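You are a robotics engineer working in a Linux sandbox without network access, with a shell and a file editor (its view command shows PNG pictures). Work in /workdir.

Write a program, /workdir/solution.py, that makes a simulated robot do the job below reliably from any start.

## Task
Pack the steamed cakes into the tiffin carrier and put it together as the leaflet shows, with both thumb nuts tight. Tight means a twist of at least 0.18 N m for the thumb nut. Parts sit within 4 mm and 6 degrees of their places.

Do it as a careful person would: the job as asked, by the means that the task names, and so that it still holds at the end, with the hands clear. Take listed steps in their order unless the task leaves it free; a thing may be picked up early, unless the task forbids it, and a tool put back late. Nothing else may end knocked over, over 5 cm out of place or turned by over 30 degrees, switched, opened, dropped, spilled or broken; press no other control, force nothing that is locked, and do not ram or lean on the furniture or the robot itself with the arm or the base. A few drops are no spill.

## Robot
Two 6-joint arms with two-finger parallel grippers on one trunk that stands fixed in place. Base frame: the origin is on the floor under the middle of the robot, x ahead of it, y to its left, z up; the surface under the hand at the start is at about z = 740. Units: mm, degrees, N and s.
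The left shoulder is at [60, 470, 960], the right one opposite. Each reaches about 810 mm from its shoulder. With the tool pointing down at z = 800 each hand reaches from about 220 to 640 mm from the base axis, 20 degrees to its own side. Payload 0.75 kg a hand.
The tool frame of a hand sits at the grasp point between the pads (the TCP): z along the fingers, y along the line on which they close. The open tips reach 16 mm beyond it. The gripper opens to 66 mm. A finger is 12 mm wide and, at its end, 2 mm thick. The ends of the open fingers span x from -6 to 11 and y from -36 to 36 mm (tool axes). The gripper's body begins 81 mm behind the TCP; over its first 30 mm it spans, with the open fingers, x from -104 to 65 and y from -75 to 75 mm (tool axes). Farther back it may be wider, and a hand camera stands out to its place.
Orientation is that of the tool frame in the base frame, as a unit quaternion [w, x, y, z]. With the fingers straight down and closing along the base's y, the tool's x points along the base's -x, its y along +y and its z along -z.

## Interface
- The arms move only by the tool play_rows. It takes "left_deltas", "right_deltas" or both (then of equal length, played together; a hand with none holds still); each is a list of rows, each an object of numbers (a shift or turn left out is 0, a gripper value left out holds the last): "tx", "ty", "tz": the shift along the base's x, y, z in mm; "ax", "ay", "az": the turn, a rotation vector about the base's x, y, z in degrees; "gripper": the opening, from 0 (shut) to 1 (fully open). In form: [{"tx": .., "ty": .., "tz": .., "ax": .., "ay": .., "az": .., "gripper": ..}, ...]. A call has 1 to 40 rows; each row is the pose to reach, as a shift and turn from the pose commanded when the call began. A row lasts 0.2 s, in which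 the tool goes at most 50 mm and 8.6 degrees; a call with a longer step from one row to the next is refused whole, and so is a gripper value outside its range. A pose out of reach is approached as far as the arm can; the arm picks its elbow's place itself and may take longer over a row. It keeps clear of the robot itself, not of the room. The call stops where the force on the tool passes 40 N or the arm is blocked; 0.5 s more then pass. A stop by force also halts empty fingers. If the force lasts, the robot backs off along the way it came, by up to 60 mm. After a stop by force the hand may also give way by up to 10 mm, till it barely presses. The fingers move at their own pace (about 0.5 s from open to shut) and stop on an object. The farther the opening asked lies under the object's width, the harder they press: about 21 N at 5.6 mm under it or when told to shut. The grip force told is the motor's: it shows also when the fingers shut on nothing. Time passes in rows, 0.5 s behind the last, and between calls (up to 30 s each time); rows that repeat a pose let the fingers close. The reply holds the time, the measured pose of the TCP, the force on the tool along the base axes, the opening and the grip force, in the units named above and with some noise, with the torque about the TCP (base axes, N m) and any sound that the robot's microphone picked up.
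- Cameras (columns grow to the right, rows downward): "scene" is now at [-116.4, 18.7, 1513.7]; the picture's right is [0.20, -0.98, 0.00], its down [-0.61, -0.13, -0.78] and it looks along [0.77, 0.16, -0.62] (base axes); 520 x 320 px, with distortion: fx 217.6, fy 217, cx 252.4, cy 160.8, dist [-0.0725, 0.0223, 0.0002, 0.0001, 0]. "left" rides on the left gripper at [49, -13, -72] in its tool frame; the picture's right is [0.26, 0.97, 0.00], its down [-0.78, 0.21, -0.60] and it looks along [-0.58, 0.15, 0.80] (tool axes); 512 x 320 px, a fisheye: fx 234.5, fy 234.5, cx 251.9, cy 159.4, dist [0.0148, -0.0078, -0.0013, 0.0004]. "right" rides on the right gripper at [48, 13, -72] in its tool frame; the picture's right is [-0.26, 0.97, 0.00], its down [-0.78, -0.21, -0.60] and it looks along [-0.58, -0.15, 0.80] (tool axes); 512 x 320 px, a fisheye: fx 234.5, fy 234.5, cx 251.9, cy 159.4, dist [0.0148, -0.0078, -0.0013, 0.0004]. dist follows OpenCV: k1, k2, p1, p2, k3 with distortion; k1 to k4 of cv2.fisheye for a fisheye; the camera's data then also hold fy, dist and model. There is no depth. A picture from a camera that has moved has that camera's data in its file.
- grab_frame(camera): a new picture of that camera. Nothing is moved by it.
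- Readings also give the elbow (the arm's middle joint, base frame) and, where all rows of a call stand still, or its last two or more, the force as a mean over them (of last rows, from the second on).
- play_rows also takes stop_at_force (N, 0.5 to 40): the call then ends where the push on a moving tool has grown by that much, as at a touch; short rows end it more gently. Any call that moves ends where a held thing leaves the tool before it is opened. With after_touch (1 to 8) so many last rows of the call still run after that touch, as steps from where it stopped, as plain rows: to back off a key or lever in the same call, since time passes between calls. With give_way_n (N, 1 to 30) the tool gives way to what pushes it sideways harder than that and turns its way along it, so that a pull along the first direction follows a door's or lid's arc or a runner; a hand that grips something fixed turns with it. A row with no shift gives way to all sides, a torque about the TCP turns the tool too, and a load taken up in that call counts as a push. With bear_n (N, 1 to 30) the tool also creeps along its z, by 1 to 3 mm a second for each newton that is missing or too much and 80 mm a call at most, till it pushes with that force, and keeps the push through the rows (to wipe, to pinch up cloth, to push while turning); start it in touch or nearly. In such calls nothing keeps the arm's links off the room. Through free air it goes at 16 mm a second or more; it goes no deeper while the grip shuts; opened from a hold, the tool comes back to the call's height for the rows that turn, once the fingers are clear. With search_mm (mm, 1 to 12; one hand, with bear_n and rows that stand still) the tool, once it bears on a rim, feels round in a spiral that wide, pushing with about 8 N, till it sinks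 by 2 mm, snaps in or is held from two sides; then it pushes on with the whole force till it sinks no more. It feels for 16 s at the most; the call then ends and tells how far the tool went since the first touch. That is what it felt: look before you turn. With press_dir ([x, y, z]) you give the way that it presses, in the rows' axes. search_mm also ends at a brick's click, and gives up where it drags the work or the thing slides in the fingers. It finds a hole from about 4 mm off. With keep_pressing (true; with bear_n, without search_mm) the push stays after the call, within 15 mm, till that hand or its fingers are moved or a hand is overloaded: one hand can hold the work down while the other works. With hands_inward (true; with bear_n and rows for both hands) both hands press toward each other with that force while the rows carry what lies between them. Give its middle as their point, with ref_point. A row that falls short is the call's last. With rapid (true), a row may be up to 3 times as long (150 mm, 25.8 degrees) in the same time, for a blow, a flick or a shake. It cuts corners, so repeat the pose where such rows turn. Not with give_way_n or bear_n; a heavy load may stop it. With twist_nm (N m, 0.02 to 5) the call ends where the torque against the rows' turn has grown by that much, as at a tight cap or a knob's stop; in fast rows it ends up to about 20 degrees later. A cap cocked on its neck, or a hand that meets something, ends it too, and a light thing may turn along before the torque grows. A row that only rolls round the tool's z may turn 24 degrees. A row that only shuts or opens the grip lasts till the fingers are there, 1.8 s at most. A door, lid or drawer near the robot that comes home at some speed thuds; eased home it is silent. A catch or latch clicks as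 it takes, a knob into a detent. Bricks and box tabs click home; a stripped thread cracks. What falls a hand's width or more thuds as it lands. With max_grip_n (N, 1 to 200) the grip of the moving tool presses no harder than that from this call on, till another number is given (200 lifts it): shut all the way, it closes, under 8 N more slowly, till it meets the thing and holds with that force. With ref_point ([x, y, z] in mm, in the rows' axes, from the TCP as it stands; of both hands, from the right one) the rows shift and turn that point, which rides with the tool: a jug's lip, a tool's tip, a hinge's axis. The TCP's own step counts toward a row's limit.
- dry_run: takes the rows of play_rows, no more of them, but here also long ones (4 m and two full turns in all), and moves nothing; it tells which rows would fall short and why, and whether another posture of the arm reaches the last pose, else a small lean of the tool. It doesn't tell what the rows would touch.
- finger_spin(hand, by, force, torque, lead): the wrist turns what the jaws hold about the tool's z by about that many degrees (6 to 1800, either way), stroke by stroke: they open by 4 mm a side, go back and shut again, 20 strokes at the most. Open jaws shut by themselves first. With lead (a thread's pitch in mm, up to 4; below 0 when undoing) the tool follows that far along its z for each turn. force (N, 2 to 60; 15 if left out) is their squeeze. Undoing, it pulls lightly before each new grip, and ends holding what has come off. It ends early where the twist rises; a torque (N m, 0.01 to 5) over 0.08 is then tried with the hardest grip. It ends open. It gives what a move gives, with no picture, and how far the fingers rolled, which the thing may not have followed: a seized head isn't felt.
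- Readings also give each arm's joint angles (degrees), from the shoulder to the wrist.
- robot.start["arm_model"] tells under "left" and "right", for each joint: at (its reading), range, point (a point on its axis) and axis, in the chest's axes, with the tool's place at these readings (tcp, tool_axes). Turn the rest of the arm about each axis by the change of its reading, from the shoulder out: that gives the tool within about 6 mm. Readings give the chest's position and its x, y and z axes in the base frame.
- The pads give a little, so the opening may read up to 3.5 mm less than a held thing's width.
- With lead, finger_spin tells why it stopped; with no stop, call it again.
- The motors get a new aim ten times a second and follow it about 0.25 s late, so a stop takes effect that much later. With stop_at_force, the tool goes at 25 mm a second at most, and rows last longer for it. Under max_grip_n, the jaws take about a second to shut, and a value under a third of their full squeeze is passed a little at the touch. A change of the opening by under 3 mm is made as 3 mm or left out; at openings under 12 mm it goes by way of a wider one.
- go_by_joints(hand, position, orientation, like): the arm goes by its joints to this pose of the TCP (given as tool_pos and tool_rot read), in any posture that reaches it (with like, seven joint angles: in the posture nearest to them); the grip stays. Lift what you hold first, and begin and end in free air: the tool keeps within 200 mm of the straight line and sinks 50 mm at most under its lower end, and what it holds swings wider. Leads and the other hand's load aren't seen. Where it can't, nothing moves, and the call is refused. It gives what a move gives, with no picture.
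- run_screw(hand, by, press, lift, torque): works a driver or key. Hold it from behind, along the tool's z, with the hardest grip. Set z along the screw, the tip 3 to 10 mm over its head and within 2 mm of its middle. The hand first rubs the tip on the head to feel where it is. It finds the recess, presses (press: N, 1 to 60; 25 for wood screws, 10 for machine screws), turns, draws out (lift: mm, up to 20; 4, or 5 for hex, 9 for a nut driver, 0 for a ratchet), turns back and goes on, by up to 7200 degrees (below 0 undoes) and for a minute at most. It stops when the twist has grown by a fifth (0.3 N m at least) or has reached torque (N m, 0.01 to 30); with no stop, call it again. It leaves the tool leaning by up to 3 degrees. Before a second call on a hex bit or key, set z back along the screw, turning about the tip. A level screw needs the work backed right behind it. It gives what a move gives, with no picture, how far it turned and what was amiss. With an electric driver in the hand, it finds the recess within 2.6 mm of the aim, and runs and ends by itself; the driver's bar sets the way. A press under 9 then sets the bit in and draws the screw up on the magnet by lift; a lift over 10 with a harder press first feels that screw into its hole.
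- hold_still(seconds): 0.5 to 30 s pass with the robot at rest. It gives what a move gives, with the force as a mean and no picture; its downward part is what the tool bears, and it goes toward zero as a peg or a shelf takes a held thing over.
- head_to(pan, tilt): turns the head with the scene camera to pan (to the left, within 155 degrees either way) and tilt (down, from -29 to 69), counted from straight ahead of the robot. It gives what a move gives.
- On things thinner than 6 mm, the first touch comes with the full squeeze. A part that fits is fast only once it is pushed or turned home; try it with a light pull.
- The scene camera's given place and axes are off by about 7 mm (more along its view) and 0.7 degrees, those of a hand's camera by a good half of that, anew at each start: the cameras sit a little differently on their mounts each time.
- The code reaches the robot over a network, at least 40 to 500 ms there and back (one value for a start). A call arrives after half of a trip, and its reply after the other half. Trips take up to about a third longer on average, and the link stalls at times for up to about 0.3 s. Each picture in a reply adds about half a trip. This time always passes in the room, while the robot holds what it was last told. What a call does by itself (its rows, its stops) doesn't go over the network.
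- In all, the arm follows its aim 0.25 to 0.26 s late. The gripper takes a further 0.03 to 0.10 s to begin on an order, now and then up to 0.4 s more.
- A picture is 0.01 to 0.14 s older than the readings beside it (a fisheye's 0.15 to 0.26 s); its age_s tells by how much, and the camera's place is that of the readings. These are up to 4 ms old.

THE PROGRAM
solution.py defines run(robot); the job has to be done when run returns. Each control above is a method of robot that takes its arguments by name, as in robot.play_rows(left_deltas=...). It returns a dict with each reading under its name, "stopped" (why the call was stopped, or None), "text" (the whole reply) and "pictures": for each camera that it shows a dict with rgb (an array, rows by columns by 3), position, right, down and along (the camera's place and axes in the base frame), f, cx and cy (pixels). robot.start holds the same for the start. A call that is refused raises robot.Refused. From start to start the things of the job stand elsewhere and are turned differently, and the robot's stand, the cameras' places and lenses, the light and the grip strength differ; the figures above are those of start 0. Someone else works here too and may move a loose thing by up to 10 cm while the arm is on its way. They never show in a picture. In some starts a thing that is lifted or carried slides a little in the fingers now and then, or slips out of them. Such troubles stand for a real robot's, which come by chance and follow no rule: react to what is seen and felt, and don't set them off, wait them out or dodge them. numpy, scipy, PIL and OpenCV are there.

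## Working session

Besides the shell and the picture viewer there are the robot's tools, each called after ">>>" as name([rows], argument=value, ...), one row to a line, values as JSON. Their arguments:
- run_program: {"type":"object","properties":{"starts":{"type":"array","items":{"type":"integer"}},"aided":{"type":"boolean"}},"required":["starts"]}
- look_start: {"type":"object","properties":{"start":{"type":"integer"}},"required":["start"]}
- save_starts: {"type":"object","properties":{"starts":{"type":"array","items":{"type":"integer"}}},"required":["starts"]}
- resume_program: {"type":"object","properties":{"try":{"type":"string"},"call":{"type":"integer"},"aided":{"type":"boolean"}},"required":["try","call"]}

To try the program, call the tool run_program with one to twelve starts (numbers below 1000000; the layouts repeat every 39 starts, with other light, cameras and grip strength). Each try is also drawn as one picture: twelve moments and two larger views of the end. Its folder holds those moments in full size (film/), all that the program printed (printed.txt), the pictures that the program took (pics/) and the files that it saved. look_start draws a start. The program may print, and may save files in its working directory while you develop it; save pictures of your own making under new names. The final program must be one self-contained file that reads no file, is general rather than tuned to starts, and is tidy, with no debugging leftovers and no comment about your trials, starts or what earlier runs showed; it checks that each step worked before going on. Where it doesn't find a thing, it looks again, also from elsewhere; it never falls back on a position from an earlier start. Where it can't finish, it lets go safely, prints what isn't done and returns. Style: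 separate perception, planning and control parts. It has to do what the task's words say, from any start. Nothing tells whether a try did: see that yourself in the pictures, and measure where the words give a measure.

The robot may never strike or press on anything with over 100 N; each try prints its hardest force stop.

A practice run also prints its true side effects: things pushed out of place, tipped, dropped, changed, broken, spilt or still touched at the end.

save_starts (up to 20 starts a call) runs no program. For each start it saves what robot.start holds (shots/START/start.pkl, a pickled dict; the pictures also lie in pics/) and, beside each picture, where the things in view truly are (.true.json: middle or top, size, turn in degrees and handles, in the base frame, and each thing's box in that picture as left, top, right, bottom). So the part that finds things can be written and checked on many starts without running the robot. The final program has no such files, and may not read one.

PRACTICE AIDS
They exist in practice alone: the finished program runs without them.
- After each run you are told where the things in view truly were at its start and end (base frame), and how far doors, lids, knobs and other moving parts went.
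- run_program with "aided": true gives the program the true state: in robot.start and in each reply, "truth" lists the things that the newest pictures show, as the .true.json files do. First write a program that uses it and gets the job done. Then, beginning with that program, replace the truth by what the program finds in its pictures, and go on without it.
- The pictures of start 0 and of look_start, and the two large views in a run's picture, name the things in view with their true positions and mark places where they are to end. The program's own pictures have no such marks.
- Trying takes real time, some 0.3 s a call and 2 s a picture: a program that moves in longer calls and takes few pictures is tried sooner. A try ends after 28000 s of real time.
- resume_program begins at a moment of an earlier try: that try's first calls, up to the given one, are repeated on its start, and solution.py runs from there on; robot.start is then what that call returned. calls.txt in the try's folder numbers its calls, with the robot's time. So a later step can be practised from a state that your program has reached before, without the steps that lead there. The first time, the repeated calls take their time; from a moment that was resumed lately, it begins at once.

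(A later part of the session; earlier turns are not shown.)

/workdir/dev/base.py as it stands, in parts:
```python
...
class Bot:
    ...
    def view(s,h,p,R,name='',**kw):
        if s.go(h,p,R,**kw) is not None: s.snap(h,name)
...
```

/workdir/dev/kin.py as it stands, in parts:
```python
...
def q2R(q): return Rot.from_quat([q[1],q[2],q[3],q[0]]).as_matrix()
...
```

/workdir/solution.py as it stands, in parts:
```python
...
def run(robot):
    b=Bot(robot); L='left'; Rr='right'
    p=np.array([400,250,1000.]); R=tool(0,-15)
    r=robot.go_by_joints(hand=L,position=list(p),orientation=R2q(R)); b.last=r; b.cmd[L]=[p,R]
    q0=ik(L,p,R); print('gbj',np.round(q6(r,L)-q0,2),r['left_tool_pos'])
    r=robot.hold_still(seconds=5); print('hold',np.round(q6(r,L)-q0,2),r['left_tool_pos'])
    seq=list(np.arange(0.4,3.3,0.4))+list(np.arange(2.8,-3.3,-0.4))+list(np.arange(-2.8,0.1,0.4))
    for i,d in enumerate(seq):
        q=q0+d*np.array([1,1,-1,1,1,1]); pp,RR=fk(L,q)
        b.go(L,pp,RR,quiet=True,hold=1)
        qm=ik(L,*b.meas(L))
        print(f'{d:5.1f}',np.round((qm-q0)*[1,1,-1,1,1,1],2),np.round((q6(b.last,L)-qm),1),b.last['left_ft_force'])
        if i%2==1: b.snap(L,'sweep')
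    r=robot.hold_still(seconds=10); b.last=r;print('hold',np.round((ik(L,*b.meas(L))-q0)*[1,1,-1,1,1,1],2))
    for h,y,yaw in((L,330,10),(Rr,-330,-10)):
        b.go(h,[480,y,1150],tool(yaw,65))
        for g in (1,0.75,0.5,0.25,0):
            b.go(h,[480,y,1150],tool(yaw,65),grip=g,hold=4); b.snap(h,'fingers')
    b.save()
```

View /workdir/v/a.png

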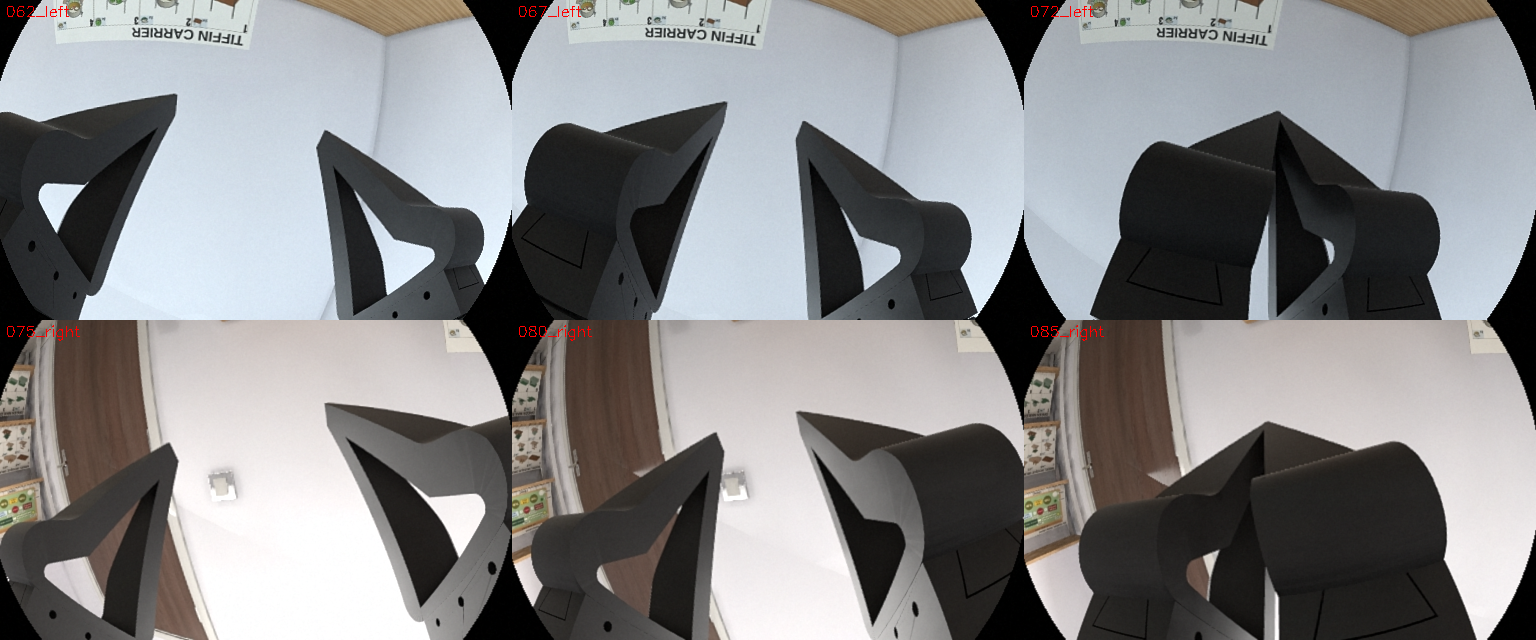

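```bash
mkdir -p /workdir/src; cd /workdir; cat > src/a_geom.py <<'E'
"""Packs six steamed cakes into a tiffin carrier and assembles it as its leaflet shows.

Units are mm, degrees, N and s; a pose is a 4 x 4 matrix in the robot's base frame.
The parts, in order: geometry, shapes, perception, planning, control, the job.
"""
import itertools

import cv2
import numpy as np
from scipy.optimize import least_squares
from scipy.spatial import ConvexHull
from scipy.spatial.transform import Rotation

# ======================================================================================
# Geometry
# ======================================================================================

UP = np.array([0.0, 0.0, 1.0])
norm = np.linalg.norm


def unit(v):
    v = np.asarray(v, float)
    return v / np.maximum(norm(v, axis=-1, keepdims=True), 1e-12)


def turn(vector):
    """Rotation matrix of a rotation vector."""
    return Rotation.from_rotvec(np.radians(vector)).as_matrix()


def turn_of(matrix):
    """Rotation vector of a rotation matrix or pose."""
    return np.degrees(Rotation.from_matrix(matrix[:3, :3]).as_rotvec())


def about_z(angle):
    c, s = np.cos(np.radians(angle)), np.sin(np.radians(angle))
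    return np.array([[c, -s, 0], [s, c, 0], [0, 0, 1]])


def about_y(angle):
    c, s = np.cos(np.radians(angle)), np.sin(np.radians(angle))
    return np.array([[c, 0, s], [0, 1, 0], [-s, 0, c]])


def about_x(angle):
    c, s = np.cos(np.radians(angle)), np.sin(np.radians(angle))
    return np.array([[1, 0, 0], [0, c, -s], [0, s, c]])


def pose(position=(0, 0, 0), rotation=None):
    result = np.eye(4)
    result[:3, 3] = position
    if rotation is not None:
        result[:3, :3] = rotation[:3, :3]
    return result


def flat_pose(x, y, z, yaw=0.0):
    return pose((x, y, z), about_z(yaw))


def inverse(p):
    return pose(-p[:3, :3].T @ p[:3, 3], p[:3, :3].T)


def apply(p, points):
    return np.asarray(points) @ p[:3, :3].T + p[:3, 3]


def shifted(p, shift):
    return pose(p[:3, 3] + shift, p)


def raised(p, height):
    return shifted(p, height * UP)


def moved(p, step):
    """The pose shifted by step[:3] and turned about its own origin by step[3:]."""
    return pose(p[:3, 3] + step[:3], turn(step[3:]) @ p[:3, :3])


def step_between(a, b):
    """The step that moves pose a to pose b."""
    return np.r_[b[:3, 3] - a[:3, 3], turn_of(b[:3, :3] @ a[:3, :3].T)]


def yaw_of(p):
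    return np.degrees(np.arctan2(p[1, 0], p[0, 0]))


def tilt_of(p):
    return np.degrees(np.arccos(np.clip(p[2, 2], -1, 1)))


def wrap(angle, period=360.0):
    return (angle + period / 2) % period - period / 2


def heading(angle):
    return about_z(angle)[:, 0]


def bearing(vector):
    return np.degrees(np.arctan2(vector[1], vector[0]))


def swing(a, b):
    """The smallest rotation that takes direction a to direction b."""
    axis = np.cross(a, b)
    return turn(unit(axis) * np.degrees(np.arctan2(norm(axis), np.dot(a, b))))


E
cat > src/b_solids.py <<'E'
# ======================================================================================
# Shapes: the solids that the things and the fingers are made of
# ======================================================================================

SAMPLE_MM = 1.5


def line_samples(a, b):
    count = max(3, int(norm(b - a) / SAMPLE_MM + 0.37))
    along = (np.arange(count)[:, None] + 0.5) / count
    return a + along * (b - a), np.tile((b - a) / count, (count, 1))


class Block:
    """A convex solid given by its corners."""

    def __init__(self, corners, material):
        self.corners = np.array(corners, float)
        self.material = MATERIAL[material]
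        hull = ConvexHull(self.corners)
        self.planes = np.unique(hull.equations.round(6), axis=0)
        self.centre = self.corners.mean(0)
        self.reach = norm(self.corners - self.centre, axis=1).max()
        on = np.abs(self.corners @ self.planes[:, :3].T + self.planes[:, 3]) < 1e-2
        pairs = itertools.combinations(range(len(self.corners)), 2)
        lines = [line_samples(*self.corners[[i, j]]) for i, j in pairs if (on[i] & on[j]).sum() >= 2]
        self.samples = tuple(np.vstack(part) for part in zip(*lines))

    def edges(self, eye):
        """Points on the edges that may show from the eye, and the steps between them."""
        return self.samples

    def cast(self, eye, rays):
        """Distance to the first hit of each ray (inf for none) and the material there."""
        height = self.planes[:, :3] @ eye + self.planes[:, 3]
        slope = rays @ self.planes[:, :3].T
        cross = -height / np.where(slope == 0, 1e-12, slope)
        enter = np.where(slope < 0, cross, -np.inf).max(1)
        leave = np.where(slope >= 0, cross, np.inf).min(1)
        return np.where((enter < leave) & (enter > 0), enter, np.inf), np.full(len(rays), self.material)

    def clearance(self, points):
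        """How far the points lie outside the solid, at the least."""
        return (points @ self.planes[:, :3].T + self.planes[:, 3]).max(-1)


def box(xs, ys, zs, material):
    return Block(list(itertools.product(xs, ys, zs)), material)


class Round:
    """A solid of revolution about an upright axis at (x, 0).

    Each profile entry is (radius, z, material of the surface up to the next entry).
    """

    def __init__(self, profile, x=0.0):
        self.axis = np.array([x, 0.0, 0.0])
        self.r, self.z = np.array([entry[:2] for entry in profile], float).T
        self.materials = np.array([MATERIAL[entry[2]] for entry in profile[:-1]])
        self.centre = self.axis + UP * (self.z.min() + self.z.max()) / 2
        self.reach = np.hypot(self.r.max(), np.ptp(self.z) / 2)
        circles = [self.circle(r, z) for r, z in zip(self.r, self.z) if r > 0]
        self.samples = tuple(np.vstack(part) for part in zip(*circles))

    def circle(self, radius, z):
        count = max(16, int(2 * np.pi * radius / SAMPLE_MM + 0.37))
        angle = np.arange(count) * 2 * np.pi / count
        out = np.c_[np.cos(angle), np.sin(angle), np.zeros(count)]
        return self.axis + radius * out + z * UP, np.cross(UP, out) * 2 * np.pi * radius / count

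    def edges(self, eye):
        """The circles of the profile and the outlines of the slanted surfaces."""
        eye = eye - self.axis
        parts = [self.samples]
        for r0, r1, z0, z1 in zip(self.r, self.r[1:], self.z, self.z[1:]):
            if z1 - z0 < 1:
                continue
            cosine = (r0 + (r1 - r0) / (z1 - z0) * (eye[2] - z0)) / max(norm(eye[:2]), 1e-6)
            for side in (-1, 1) if abs(cosine) < 1 else ():
                out = heading(bearing(eye) + side * np.degrees(np.arccos(cosine)))
                parts.append(line_samples(self.axis + r0 * out + z0 * UP, self.axis + r1 * out + z1 * UP))
        return tuple(np.vstack(part) for part in zip(*parts))

    def cast(self, eye, rays):
        eye = eye - self.axis
        r0, z0, dr, dz = self.r[:-1], self.z[:-1], np.diff(self.r), np.diff(self.z)
        across, rise = rays[:, :2] @ eye[:2], rays[:, 2:]
        spread, offset = (rays[:, :2] ** 2).sum(1)[:, None], eye[:2] @ eye[:2]
        with np.errstate(all="ignore"):
            slope = dr / dz
            radius = r0 + slope * (eye[2] - z0)
            a, b = spread - (slope * rise) ** 2, across[:, None] - radius * slope * rise
            root = np.sqrt(b * b - a * (offset - radius ** 2))
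            hits = np.stack([(-b - root) / a, (-b + root) / a])
            along = (eye[2] + hits * rise - z0) / dz
            level = (z0 - eye[2]) / rise
            level_along = (np.sqrt(offset + 2 * level * across[:, None] + level ** 2 * spread) - r0) / dr
            hits, along = np.where(dz == 0, level, hits), np.where(dz == 0, level_along, along)
            hits = np.where((along >= 0) & (along <= 1) & (hits > 0), hits, np.inf).min(0)
        return hits.min(1), self.materials[hits.argmin(1)]

    def clearance(self, points):
        """How far the points lie from the surface."""
        points = points - self.axis
        r, z = np.hypot(points[..., 0], points[..., 1])[..., None], points[..., 2:]
        r0, z0, dr, dz = self.r[:-1], self.z[:-1], np.diff(self.r), np.diff(self.z)
        along = np.clip(((r - r0) * dr + (z - z0) * dz) / (dr * dr + dz * dz), 0, 1)
        return np.hypot(r - r0 - along * dr, z - z0 - along * dz).min(-1)


E
cat > dev/shapes0.py <<'E'
COLOURS = {
    "unknown": (0, 0, 0), "robot": (40, 40, 40), "board": (80, 80, 80), "table": (185, 140, 90), "wood": (180, 115, 65),
    "knob": (170, 110, 70), "steel": (190, 190, 190), "rod": (95, 75, 60), "thread": (200, 200, 200), "hole": (70, 70, 70), "rim": (70, 80, 105), "enamel": (190, 188, 165),
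    "cover": (245, 245, 225), "ring": (180, 150, 70), "brass": (200, 160, 40), "cup": (160, 155, 140),
    "green pan": (30, 100, 55), "yellow pan": (170, 135, 30), "pink pan": (160, 85, 95),
    "green cake": (130, 200, 80), "brown cake": (105, 65, 45), "pink cake": (240, 140, 170)}
MATERIAL = {name: i for i, name in enumerate(COLOURS)}
D = dict(span=75., lug_end=87., lug_w=11., hole=4., lug_top=50., lug_t=2., R=63., Rin=60.5, H=50., rim_h=3., floor=2., seat=25., ring_in=17., ring_out=20., ring_top=6.,
         base_h=12., rod_r=2.5, thr_z=168., thr_r=2.7, tip_z=182., tip_r=1.7, rod_top=187.,
         cov_R=63.5, cov_h=3., knob_r=10., knob_top=22., cov_lug=2.5,
         foot_in=38., foot_t=2., grip_l=39., grip_w=7.5, grip_lo=44., grip_hi=58.,
         nut_r=12.8, nut_h=15., nut_bore=2.6, nut_lo=0.,
         cup_r0=15., cup_r1=19.5, cup_h=24., d1r=20.7, d1z=28., d2r=19., d2z=33., d3r=13., d3z=37., d4z=38.)
def lugs(d, inner, top, t):
    out = []
    for s in (-1, 1):
        out.append(box((s * inner, s * d['lug_end']), (-d['lug_w'], d['lug_w']), (top - t, top), "steel"))
        out.append(Round([(d['hole'], top + .05, "hole"), (0, top + .05, None)], s * d['span']))
    return out
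def shape(name, d=D):
    g = type('G', (), d)
    if name.endswith('pan'):
        return [Round([(0, 0, name), (g.R - .3, 0, name), (g.R - .3, g.H - g.rim_h, "rim"), (g.R, g.H, "rim"), (g.Rin, g.H, "enamel"), (g.Rin, g.floor, "enamel"), (0, g.floor, None)])] + \
            [Round([(g.ring_out, g.floor, "ring"), (g.ring_out, g.ring_top, "ring"), (g.ring_in, g.ring_top, "ring"), (g.ring_in, g.floor, None)], s * g.seat) for s in (-1, 1)] + lugs(d, 62, g.lug_top-.1, g.lug_t)
    if name == 'frame':
        return [box((-95, 95), (-67.5, 67.5), (0, g.base_h), "wood")] + [Round([(g.rod_r, g.base_h, "rod"), (g.rod_r, g.thr_z, "thread"), (g.thr_r, g.tip_z, "thread"), (g.tip_r, g.rod_top, "thread"), (0, g.rod_top, None)], s * g.span) for s in (-1, 1)]
    if name == 'cover':
        return [Round([(0, 0, "cover"), (g.cov_R, 0, "cover"), (g.cov_R, g.cov_h, "cover"), (g.knob_r, g.cov_h, "knob"), (g.knob_r, g.knob_top, "knob"), (0, g.knob_top, None)])] + lugs(d, 62, g.cov_lug, 2)
    if name == 'handle':
        return [box((-g.grip_l, g.grip_l), (-g.grip_w, g.grip_w), (g.grip_lo, g.grip_hi), "wood")] + lugs(d, g.foot_in, g.foot_t, g.foot_t) + [box((s * 36, s * 38), (-7, 7), (2, 46), "unknown") for s in (-1, 1)]
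    if name == 'nut':
        return [Round([(g.nut_bore, g.nut_lo, "brass"), (g.nut_r, g.nut_lo, "brass"), (g.nut_r, g.nut_h, "brass"), (g.nut_bore, g.nut_h, "hole"), (0, g.nut_h, None)])]
    if name.endswith('cake'):
        return [Round([(0, 0, "cup"), (g.cup_r0, 0, "cup"), (g.cup_r1, g.cup_h, name), (g.d1r, g.d1z, name), (g.d2r, g.d2z, name), (g.d3r, g.d3z, name), (0, g.d4z, None)])]
    if name == 'board':
        return [box((-420, 420), (-160, 160), (-9, 0), "board")]
    if name == 'table':
        return [box((-560, 560), (-195, 260), (-40, -9), "table")]
E
cat > src/d_view.py <<'E'
# ======================================================================================
# Perception: pictures, and fitting the shapes to them
# ======================================================================================

class View:
    """One picture with its lens; `pose` is the camera's, z along its view."""

    def __init__(self, picture):
        self.raw = np.asarray(picture["rgb"], np.float32)
        self.image = self.raw
        self.focal = np.array([picture["f"], picture.get("fy", picture["f"])])
        self.middle = np.array([picture["cx"], picture["cy"]])
        self.fisheye = picture.get("model") == "fisheye"
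        dist = np.r_[picture.get("dist", []), np.zeros(5)]
        self.dist = dist[:4] if self.fisheye else dist[[0, 1, 4]]
        axes = np.column_stack([picture[name] for name in ("right", "down", "along")])
        self.pose = pose(picture["position"], Rotation.from_matrix(axes).as_matrix())
        self.free = np.ones(self.raw.shape[:2], bool)

    def bent(self, x):
        return x * (1 + sum(k * x ** (2 * i + 2) for i, k in enumerate(self.dist)))

    def project_local(self, points):
        side = np.maximum(np.hypot(points[..., 0], points[..., 1]), 1e-9)
        angle = np.minimum(np.arctan2(side, points[..., 2]), 1.45 if self.fisheye else 1.15)
        radius = self.bent(angle if self.fisheye else np.tan(angle))
        return points[..., :2] * (radius / side)[..., None] * self.focal + self.middle

    def project(self, points):
        return self.project_local(apply(inverse(self.pose), points))

    def rays(self, pixels):
        """Directions in the base frame."""
        flat = (np.asarray(pixels, float) - self.middle) / self.focal
        radius = np.maximum(norm(flat, axis=-1), 1e-9)
        x = radius.copy()
        for _ in range(8):
            x += radius - self.bent(x)
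        angle = x if self.fisheye else np.arctan(x)
        local = np.concatenate([flat * (np.sin(angle) / radius)[..., None], np.cos(angle)[..., None]], -1)
        return local @ self.pose[:3, :3].T

    def on_plane(self, pixels, z):
        rays = self.rays(pixels)
        return self.pose[:3, 3] + rays * ((z - self.pose[2, 3]) / np.minimum(rays[..., 2:], -1e-3))

    def inside(self, pixels, margin=2):
        size = np.array(self.raw.shape[1::-1])
        ok = ((pixels >= margin) & (pixels <= size - 1 - margin)).all(-1)
        return ok & (norm(pixels - self.middle, axis=-1) < 250 - margin) if self.fisheye else ok

    def shows(self, pixels, margin=2):
        """Whether the pixels lie in the picture and clear of the robot."""
        ok = self.inside(pixels, margin)
        index = np.where(ok[..., None], np.rint(pixels), 0).astype(int)
        return ok & self.free[index[..., 1], index[..., 0]]

    def sample(self, pixels, image=None):
        image = self.image if image is None else image
        flat = pixels.reshape(-1, 2).astype(np.float32)
        padded = np.vstack([flat, np.zeros((256 - len(flat) % 256, 2), np.float32)]).reshape(-1, 256, 2)
        values = cv2.remap(image, padded, None, cv2.INTER_LINEAR, borderMode=cv2.BORDER_REPLICATE)
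        return values.reshape((-1,) + image.shape[2:])[:len(flat)].reshape(pixels.shape[:-1] + image.shape[2:])


class Thing:
    """A rigid thing: its shape, its pose and how well that pose is known."""

    def __init__(self, kind, at, solids=None):
        self.kind = kind
        self.pose = at
        self.solids = shape(kind) if solids is None else solids

    @property
    def place(self):
        return self.pose[:3, 3]


def cast(things, eye, rays):
    """Per ray: the distance to the first thing, that thing's index and the material."""
    depth = np.full(len(rays), np.inf)
    owner = np.full(len(rays), -1)
    material = np.full(len(rays), MATERIAL["unknown"])
    for index, thing in enumerate(things):
        local_eye, local_rays = apply(inverse(thing.pose), eye), rays @ thing.pose[:3, :3]
        for solid in thing.solids:
            to_centre = solid.centre - local_eye
            grazing = to_centre @ to_centre - solid.reach ** 2
            near = np.flatnonzero(local_rays @ to_centre > (np.sqrt(grazing) if grazing > 0 else -np.inf))
            if len(near):
                distance, hit = solid.cast(local_eye, local_rays[near])
                first = distance < depth[near]
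                near = near[first]
                depth[near], owner[near], material[near] = distance[first], index, hit[first]
    return depth, owner, material


def visible_edges(view, things, chosen, spacing=3.0):
    """Edge points of the chosen things that should show, with the materials on both sides."""
    eye = view.pose[:3, 3]
    parts = []
    for index in chosen:
        thing = things[index]
        edges = [solid.edges(apply(inverse(thing.pose), eye)) for solid in thing.solids]
        local, steps = (np.vstack(part) for part in zip(*edges))
        pixels = view.project(apply(thing.pose, local))
        tangent = view.project(apply(thing.pose, local + steps)) - pixels
        travelled = np.cumsum(np.minimum(norm(tangent, axis=1), spacing)) // spacing
        keep = np.flatnonzero((np.diff(travelled, prepend=-1) > 0) & view.shows(pixels, 4))
        parts.append((np.full(len(keep), index), keep, local[keep], pixels[keep],
                      unit(tangent[keep] @ [[0, 1], [-1, 0]]), norm(apply(thing.pose, local[keep]) - eye, axis=1)))
    owner, serial, local, pixels, normal, distance = (np.concatenate(part) for part in zip(*parts))
    sides = np.stack([pixels - 0.9 * normal, pixels + 0.9 * normal])
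    depth, hit, material = (a.reshape(2, -1) for a in cast(things, eye, view.rays(sides.reshape(-1, 2))))
    slack = 3 + 0.035 * distance
    own = (hit == owner) & (np.abs(depth - distance) < slack + 0.1 * distance)
    keep = own.any(0) & (depth.max(0) > distance - 0.4 * slack) & (material[0] != material[1])
    keep &= ((hit == owner) | (depth > distance - 0.3 * slack)).all(0) & (depth.min(0) > distance - 3 * slack)
    return dict(owner=owner[keep], serial=serial[keep], local=local[keep], pixels=pixels[keep], normal=normal[keep],
                material=material.T[keep])


def match_edges(view, edges, reach):
    """Finds each edge along its normal; gives the offsets and how clear the finds are."""
    offsets = np.arange(-reach - 2, reach + 2.1, 0.5)
    normal = edges["normal"]
    tangent = normal @ [[0, 1], [-1, 0]]
    line = edges["pixels"][:, None] + offsets[:, None] * normal[:, None]
    profile = sum(view.sample(line + k * tangent[:, None]) for k in (-1, 0, 1)) / 3
    step = (profile[:, 6:] + profile[:, 5:-1] + profile[:, 4:-2] - profile[:, 2:-4] - profile[:, 1:-5] - profile[:, :-6]) / 3
    offsets, line = offsets[3:-3], line[:, 3:-3]
    first, second = edges["material"].T
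    expected = CONTRAST[first, second]
    signed = np.einsum("nlc,nc->nl", step, expected)
    strength = np.where(expected.any(1)[:, None], signed, norm(step, axis=2)) * view.shows(line, 3)
    inner = strength[:, 1:-1]
    peak = (inner >= strength[:, :-2]) & (inner > strength[:, 2:]) & (inner > 5)
    score = np.where(peak, np.sqrt(np.abs(inner)) * np.exp(-0.5 * (offsets[1:-1] / (0.7 * reach)) ** 2), 0)
    rows, best = np.arange(len(score)), score.argmax(1) + 1
    before, at, after = (strength[rows, best + k] for k in (-1, 0, 1))
    fine = 0.25 * (before - after) / np.minimum(before - 2 * at + after, -1e-6)
    return offsets[best] + np.clip(fine, -0.5, 0.5), np.where(score.max(1) > 0, np.clip(at / 30, 0, 1), 0)


def contrast_table():
    """For each pair of materials, the colour direction that tells them apart best."""
    colours = np.array(list(COLOURS.values()), float)
    table = np.zeros((len(colours), len(colours), 3))
    for i, j in itertools.permutations(range(len(colours)), 2):
        if MATERIAL["unknown"] not in (i, j):
            shading = sum(np.outer(c, c) for c in colours[[i, j]]) * 0.15 ** 2 + np.eye(3) * 25 ** 2
            table[i, j] = unit(np.linalg.solve(shading, colours[j] - colours[i]))
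    return table


CONTRAST = contrast_table()


E
cat > dev/lib.py <<'E'
import sys,pickle,json,glob,os
def load(*fs):
    for f in fs: exec(compile(open(f).read(),f,'exec'),globals())
load('/workdir/src/a_geom.py','/workdir/src/b_solids.py','/workdir/dev/shapes0.py','/workdir/src/d_view.py')
KIND=lambda n:n.replace('tiffin ','').replace('steamed ','').replace('carrying ','').replace('thumb ','').replace('black work ','')
def truth_things(ts):
    out=[];seen=set()
    for t in ts:
        k=KIND(t['name'])
        if k in('leaflet','prayer mat') or (k,tuple(t['centre'])) in seen: continue
        seen.add((k,tuple(t['centre'])))
        th=Thing(k,flat_pose(*t['centre'][:2],749,t['yaw'])); th.tilted=bool(t.get('tilt')); th.t=t; out.append(th)
        if k=='board': th=Thing('table',th.pose.copy()); th.tilted=False; out.append(th)
    return out
def overlay(view,edges,scale=3,off=None,w=None,img=None):
    im=cv2.resize(np.clip(view.raw if img is None else img,0,255).astype(np.uint8)[...,::-1],None,fx=scale,fy=scale,interpolation=cv2.INTER_CUBIC)
    for i,p in enumerate(edges['pixels']):
        c=(0,255,0) if w is None or w[i]>0.1 else (0,0,255)
        cv2.circle(im,tuple(np.rint(((p+.5)*scale-.5)*4).astype(int)),int(scale*1.3),c,-1,cv2.LINE_AA,2)
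    return im
E
python3 - <<'E'
import sys; sys.path.insert(0,'dev')
from lib import *
d=pickle.load(open('runs/005_start15/log.pkl','rb'))
th=truth_things(d['truth']+sum([l['truth'] for l in d['log'][:3]],[]))
print([t.kind for t in th])
ims=[]
import time
for i in (0,4,13,16,22,15):
    v=View(d['log'][i]['pic']); t=time.time(); e=visible_edges(v,th,[k for k,t in enumerate(th) if t.kind!='table']); print(time.time()-t,len(e['owner']))
    ims.append(overlay(v,e,1.6))
cv2.imwrite('v/a.png',np.vstack([np.hstack(ims[i:i+2]) for i in (0,2,4)]))
E
```

```text
['frame', 'green pan', 'green cake', 'green cake', 'yellow pan', 'brown cake', 'brown cake', 'pink pan', 'pink cake', 'pink cake', 'cover', 'handle', 'nut', 'nut', 'board', 'table']
0.018311262130737305 2192
0.017536401748657227 1862
0.011951923370361328 836
0.01735711097717285 2312
0.014017343521118164 1494
0.014722585678100586 2034
```

View /workdir/v/a.png

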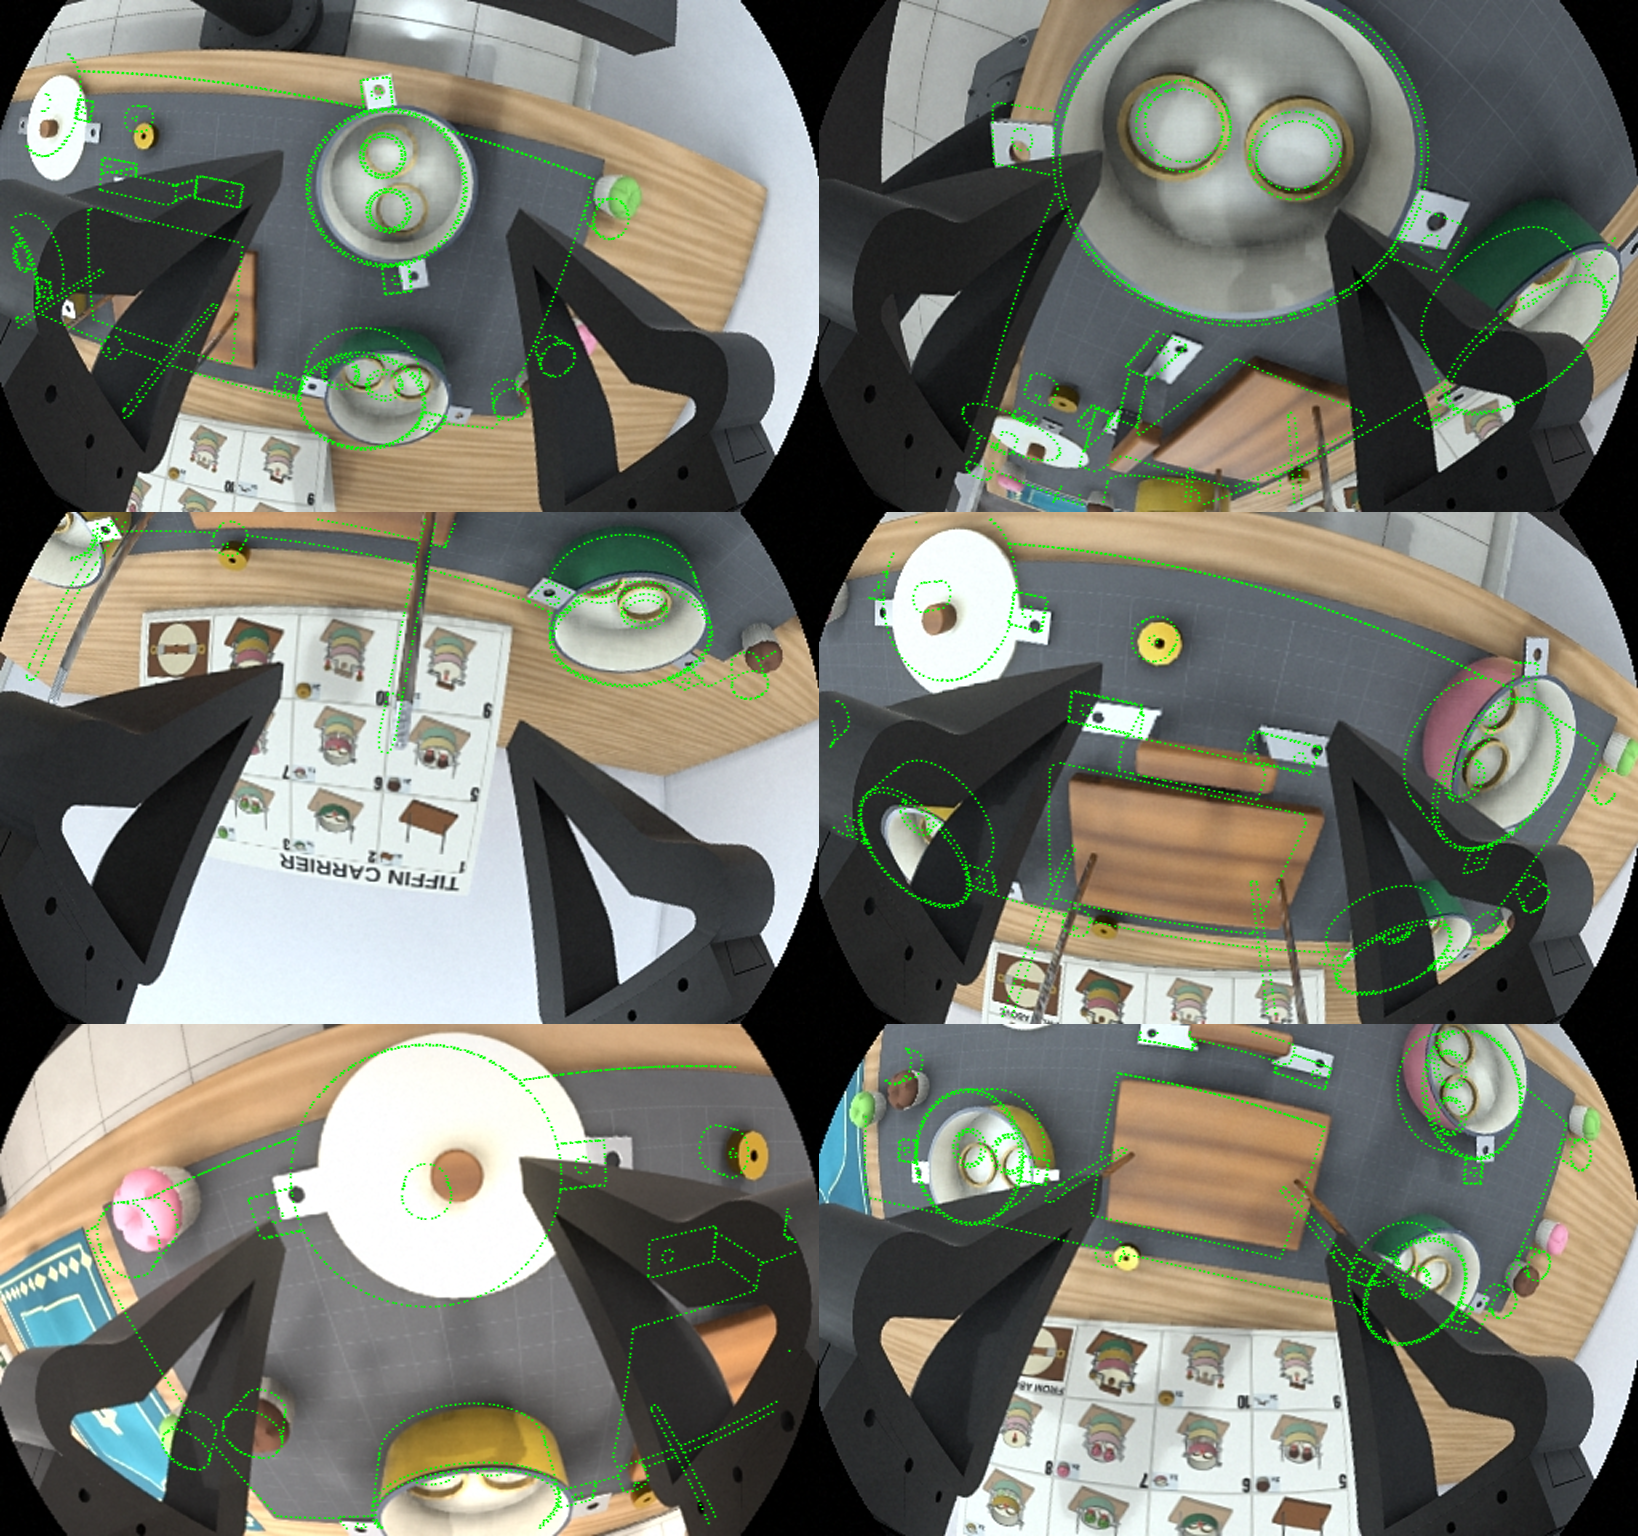

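```bash
cd /workdir; cat > dev/fitfinger.py <<'E'
import sys; sys.path.insert(0,'dev')
from lib import *
from kin import q2R
d=pickle.load(open('runs/006_start15/log.pkl','rb'))
L=[l for l in d['log'] if l['name']=='fingers']
names='xa xb ta  z1 x1 t1  z2 x2 t2 i2  zb xd td id  kx kz kr k0 k1  bx0 bx1 bz b0 b1 z3 x3 t3'.split()
x0=np.array([7,-3,1.5, -10,17,11, -40,30,18,1, -55,-22,18,1, 25,-46,8,2,20, -22,26,-54,3,22, -10,-10,11],float)
def pieces(x):
    g=type('G',(),dict(zip(names,x)))
    A=[(g.xa,0,16),(g.xb,0,16),(g.xa,g.ta,16),(g.xb,g.ta,16),(g.x1,g.t1,g.z1),(g.x3,g.t3,g.z3),(g.x2,g.t2,g.z2),(g.x2,g.i2,g.z2),(g.xd,g.td,g.zb),(g.xd,g.id,g.zb)]
    a=np.radians(np.arange(0,360,30))
    K=[(g.kx+g.kr*np.cos(t),y,g.kz+g.kr*np.sin(t)) for t in a for y in (g.k0,g.k1)]
    B=list(itertools.product((g.bx0,g.bx1),(g.b0,g.b1),(-85,g.bz)))
    return [ConvexHull(np.array(p)).equations for p in (A,K,B)]
obs=[]
for l in L:
    h=l['cam']; v=View(l['pic']); T=pose(l['last'][h+'_tool_pos'],q2R(l['last'][h+'_tool_rot']))
    g=v.raw.mean(2); 
    if h=='right': continue
    m=(g<125).astype(np.uint8); m[:60]=0
    cs,_=cv2.findContours(m,cv2.RETR_EXTERNAL,cv2.CHAIN_APPROX_NONE); c=np.vstack([k[:,0] for k in cs if len(k)>100]).astype(float)
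    c=c[v.inside(c,8)&(c[:,1]>64)][::3]
    gb=cv2.GaussianBlur(g,(0,0),1); gr=np.stack([v.sample(c,cv2.Sobel(gb,5,1,0)),v.sample(c,cv2.Sobel(gb,5,0,1))],1); n=unit(gr)
    for _ in range(3): c=c+n*np.clip((125-v.sample(c,g))/80,-.5,.5)[:,None]
    v.pose=inverse(T)@v.pose; obs.append((v,c,l['last'][h+'_finger_gap'])); 
mount=obs[0][0].pose.copy(); print(np.round(mount,3))
ts=np.arange(12,112,1.0)
def res(x):
    P=pieces(x[6:]); out=[]
    for v,c,gap in obs:
        v.pose=moved(mount,x[:6]); r=v.rays(c); pts=v.pose[:3,3]+r[:,None]*ts[:,None]
        pts=pts.copy(); pts[...,1]=np.abs(pts[...,1])-gap/2
        dd=np.min([(pts@p[:,:3].T+p[:,3]).max(-1) for p in P],0)/ts*234
        out.append(dd.min(1))
    return np.r_[np.concatenate(out),x[:3]/1,x[3:6]*3,(x[6:]-x0)/8]
r=least_squares(res,np.r_[np.zeros(6),x0],loss='soft_l1',diff_step=None,x_scale=1,max_nfev=40,jac='2-point')
print(np.round(r.x[:6],2),dict(zip(names,np.round(r.x[6:],1).tolist())),np.percentile(abs(r.fun),[50,90,99]))
ims=[];k=0
for v,c,gap in obs:
    f=r.fun[k:k+len(c)];k+=len(c); ims.append(overlay(v,dict(pixels=c),1.5,w=(abs(f)<1)*1.))
cv2.imwrite('v/a.png',np.vstack([np.hstack(ims[0:2]),np.hstack([ims[2],ims[4]])]))
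E
time python3 dev/fitfinger.py
```

```text
[[ 2.5600e-01 -7.7600e-01 -5.7600e-01  4.8321e+01]
 [ 9.6700e-01  2.0600e-01  1.5200e-01 -1.2721e+01]
 [ 1.0000e-03 -5.9600e-01  8.0300e-01 -7.1819e+01]
 [ 0.0000e+00  0.0000e+00  0.0000e+00  1.0000e+00]]
[ 0.38  3.83 -1.84  1.11 -0.03  0.73] {'xa': 9.0, 'xb': -2.3, 'ta': 1.0, 'z1': -11.0, 'x1': 15.8, 't1': 8.7, 'z2': -46.1, 'x2': 24.6, 't2': 20.8, 'i2': 2.4, 'zb': -58.1, 'xd': -22.9, 'td': 18.0, 'id': 5.8, 'kx': 20.8, 'kz': -51.9, 'kr': 9.1, 'k0': 6.7, 'k1': 22.6, 'bx0': -18.0, 'bx1': 23.5, 'bz': -60.9, 'b0': 5.7, 'b1': 22.2, 'z3': -11.3, 'x3': -6.9, 't3': 9.3} [0.60441627 1.9022399  4.37900305]
real	0m58.400s
user	0m57.963s
sys	0m3.794s
```

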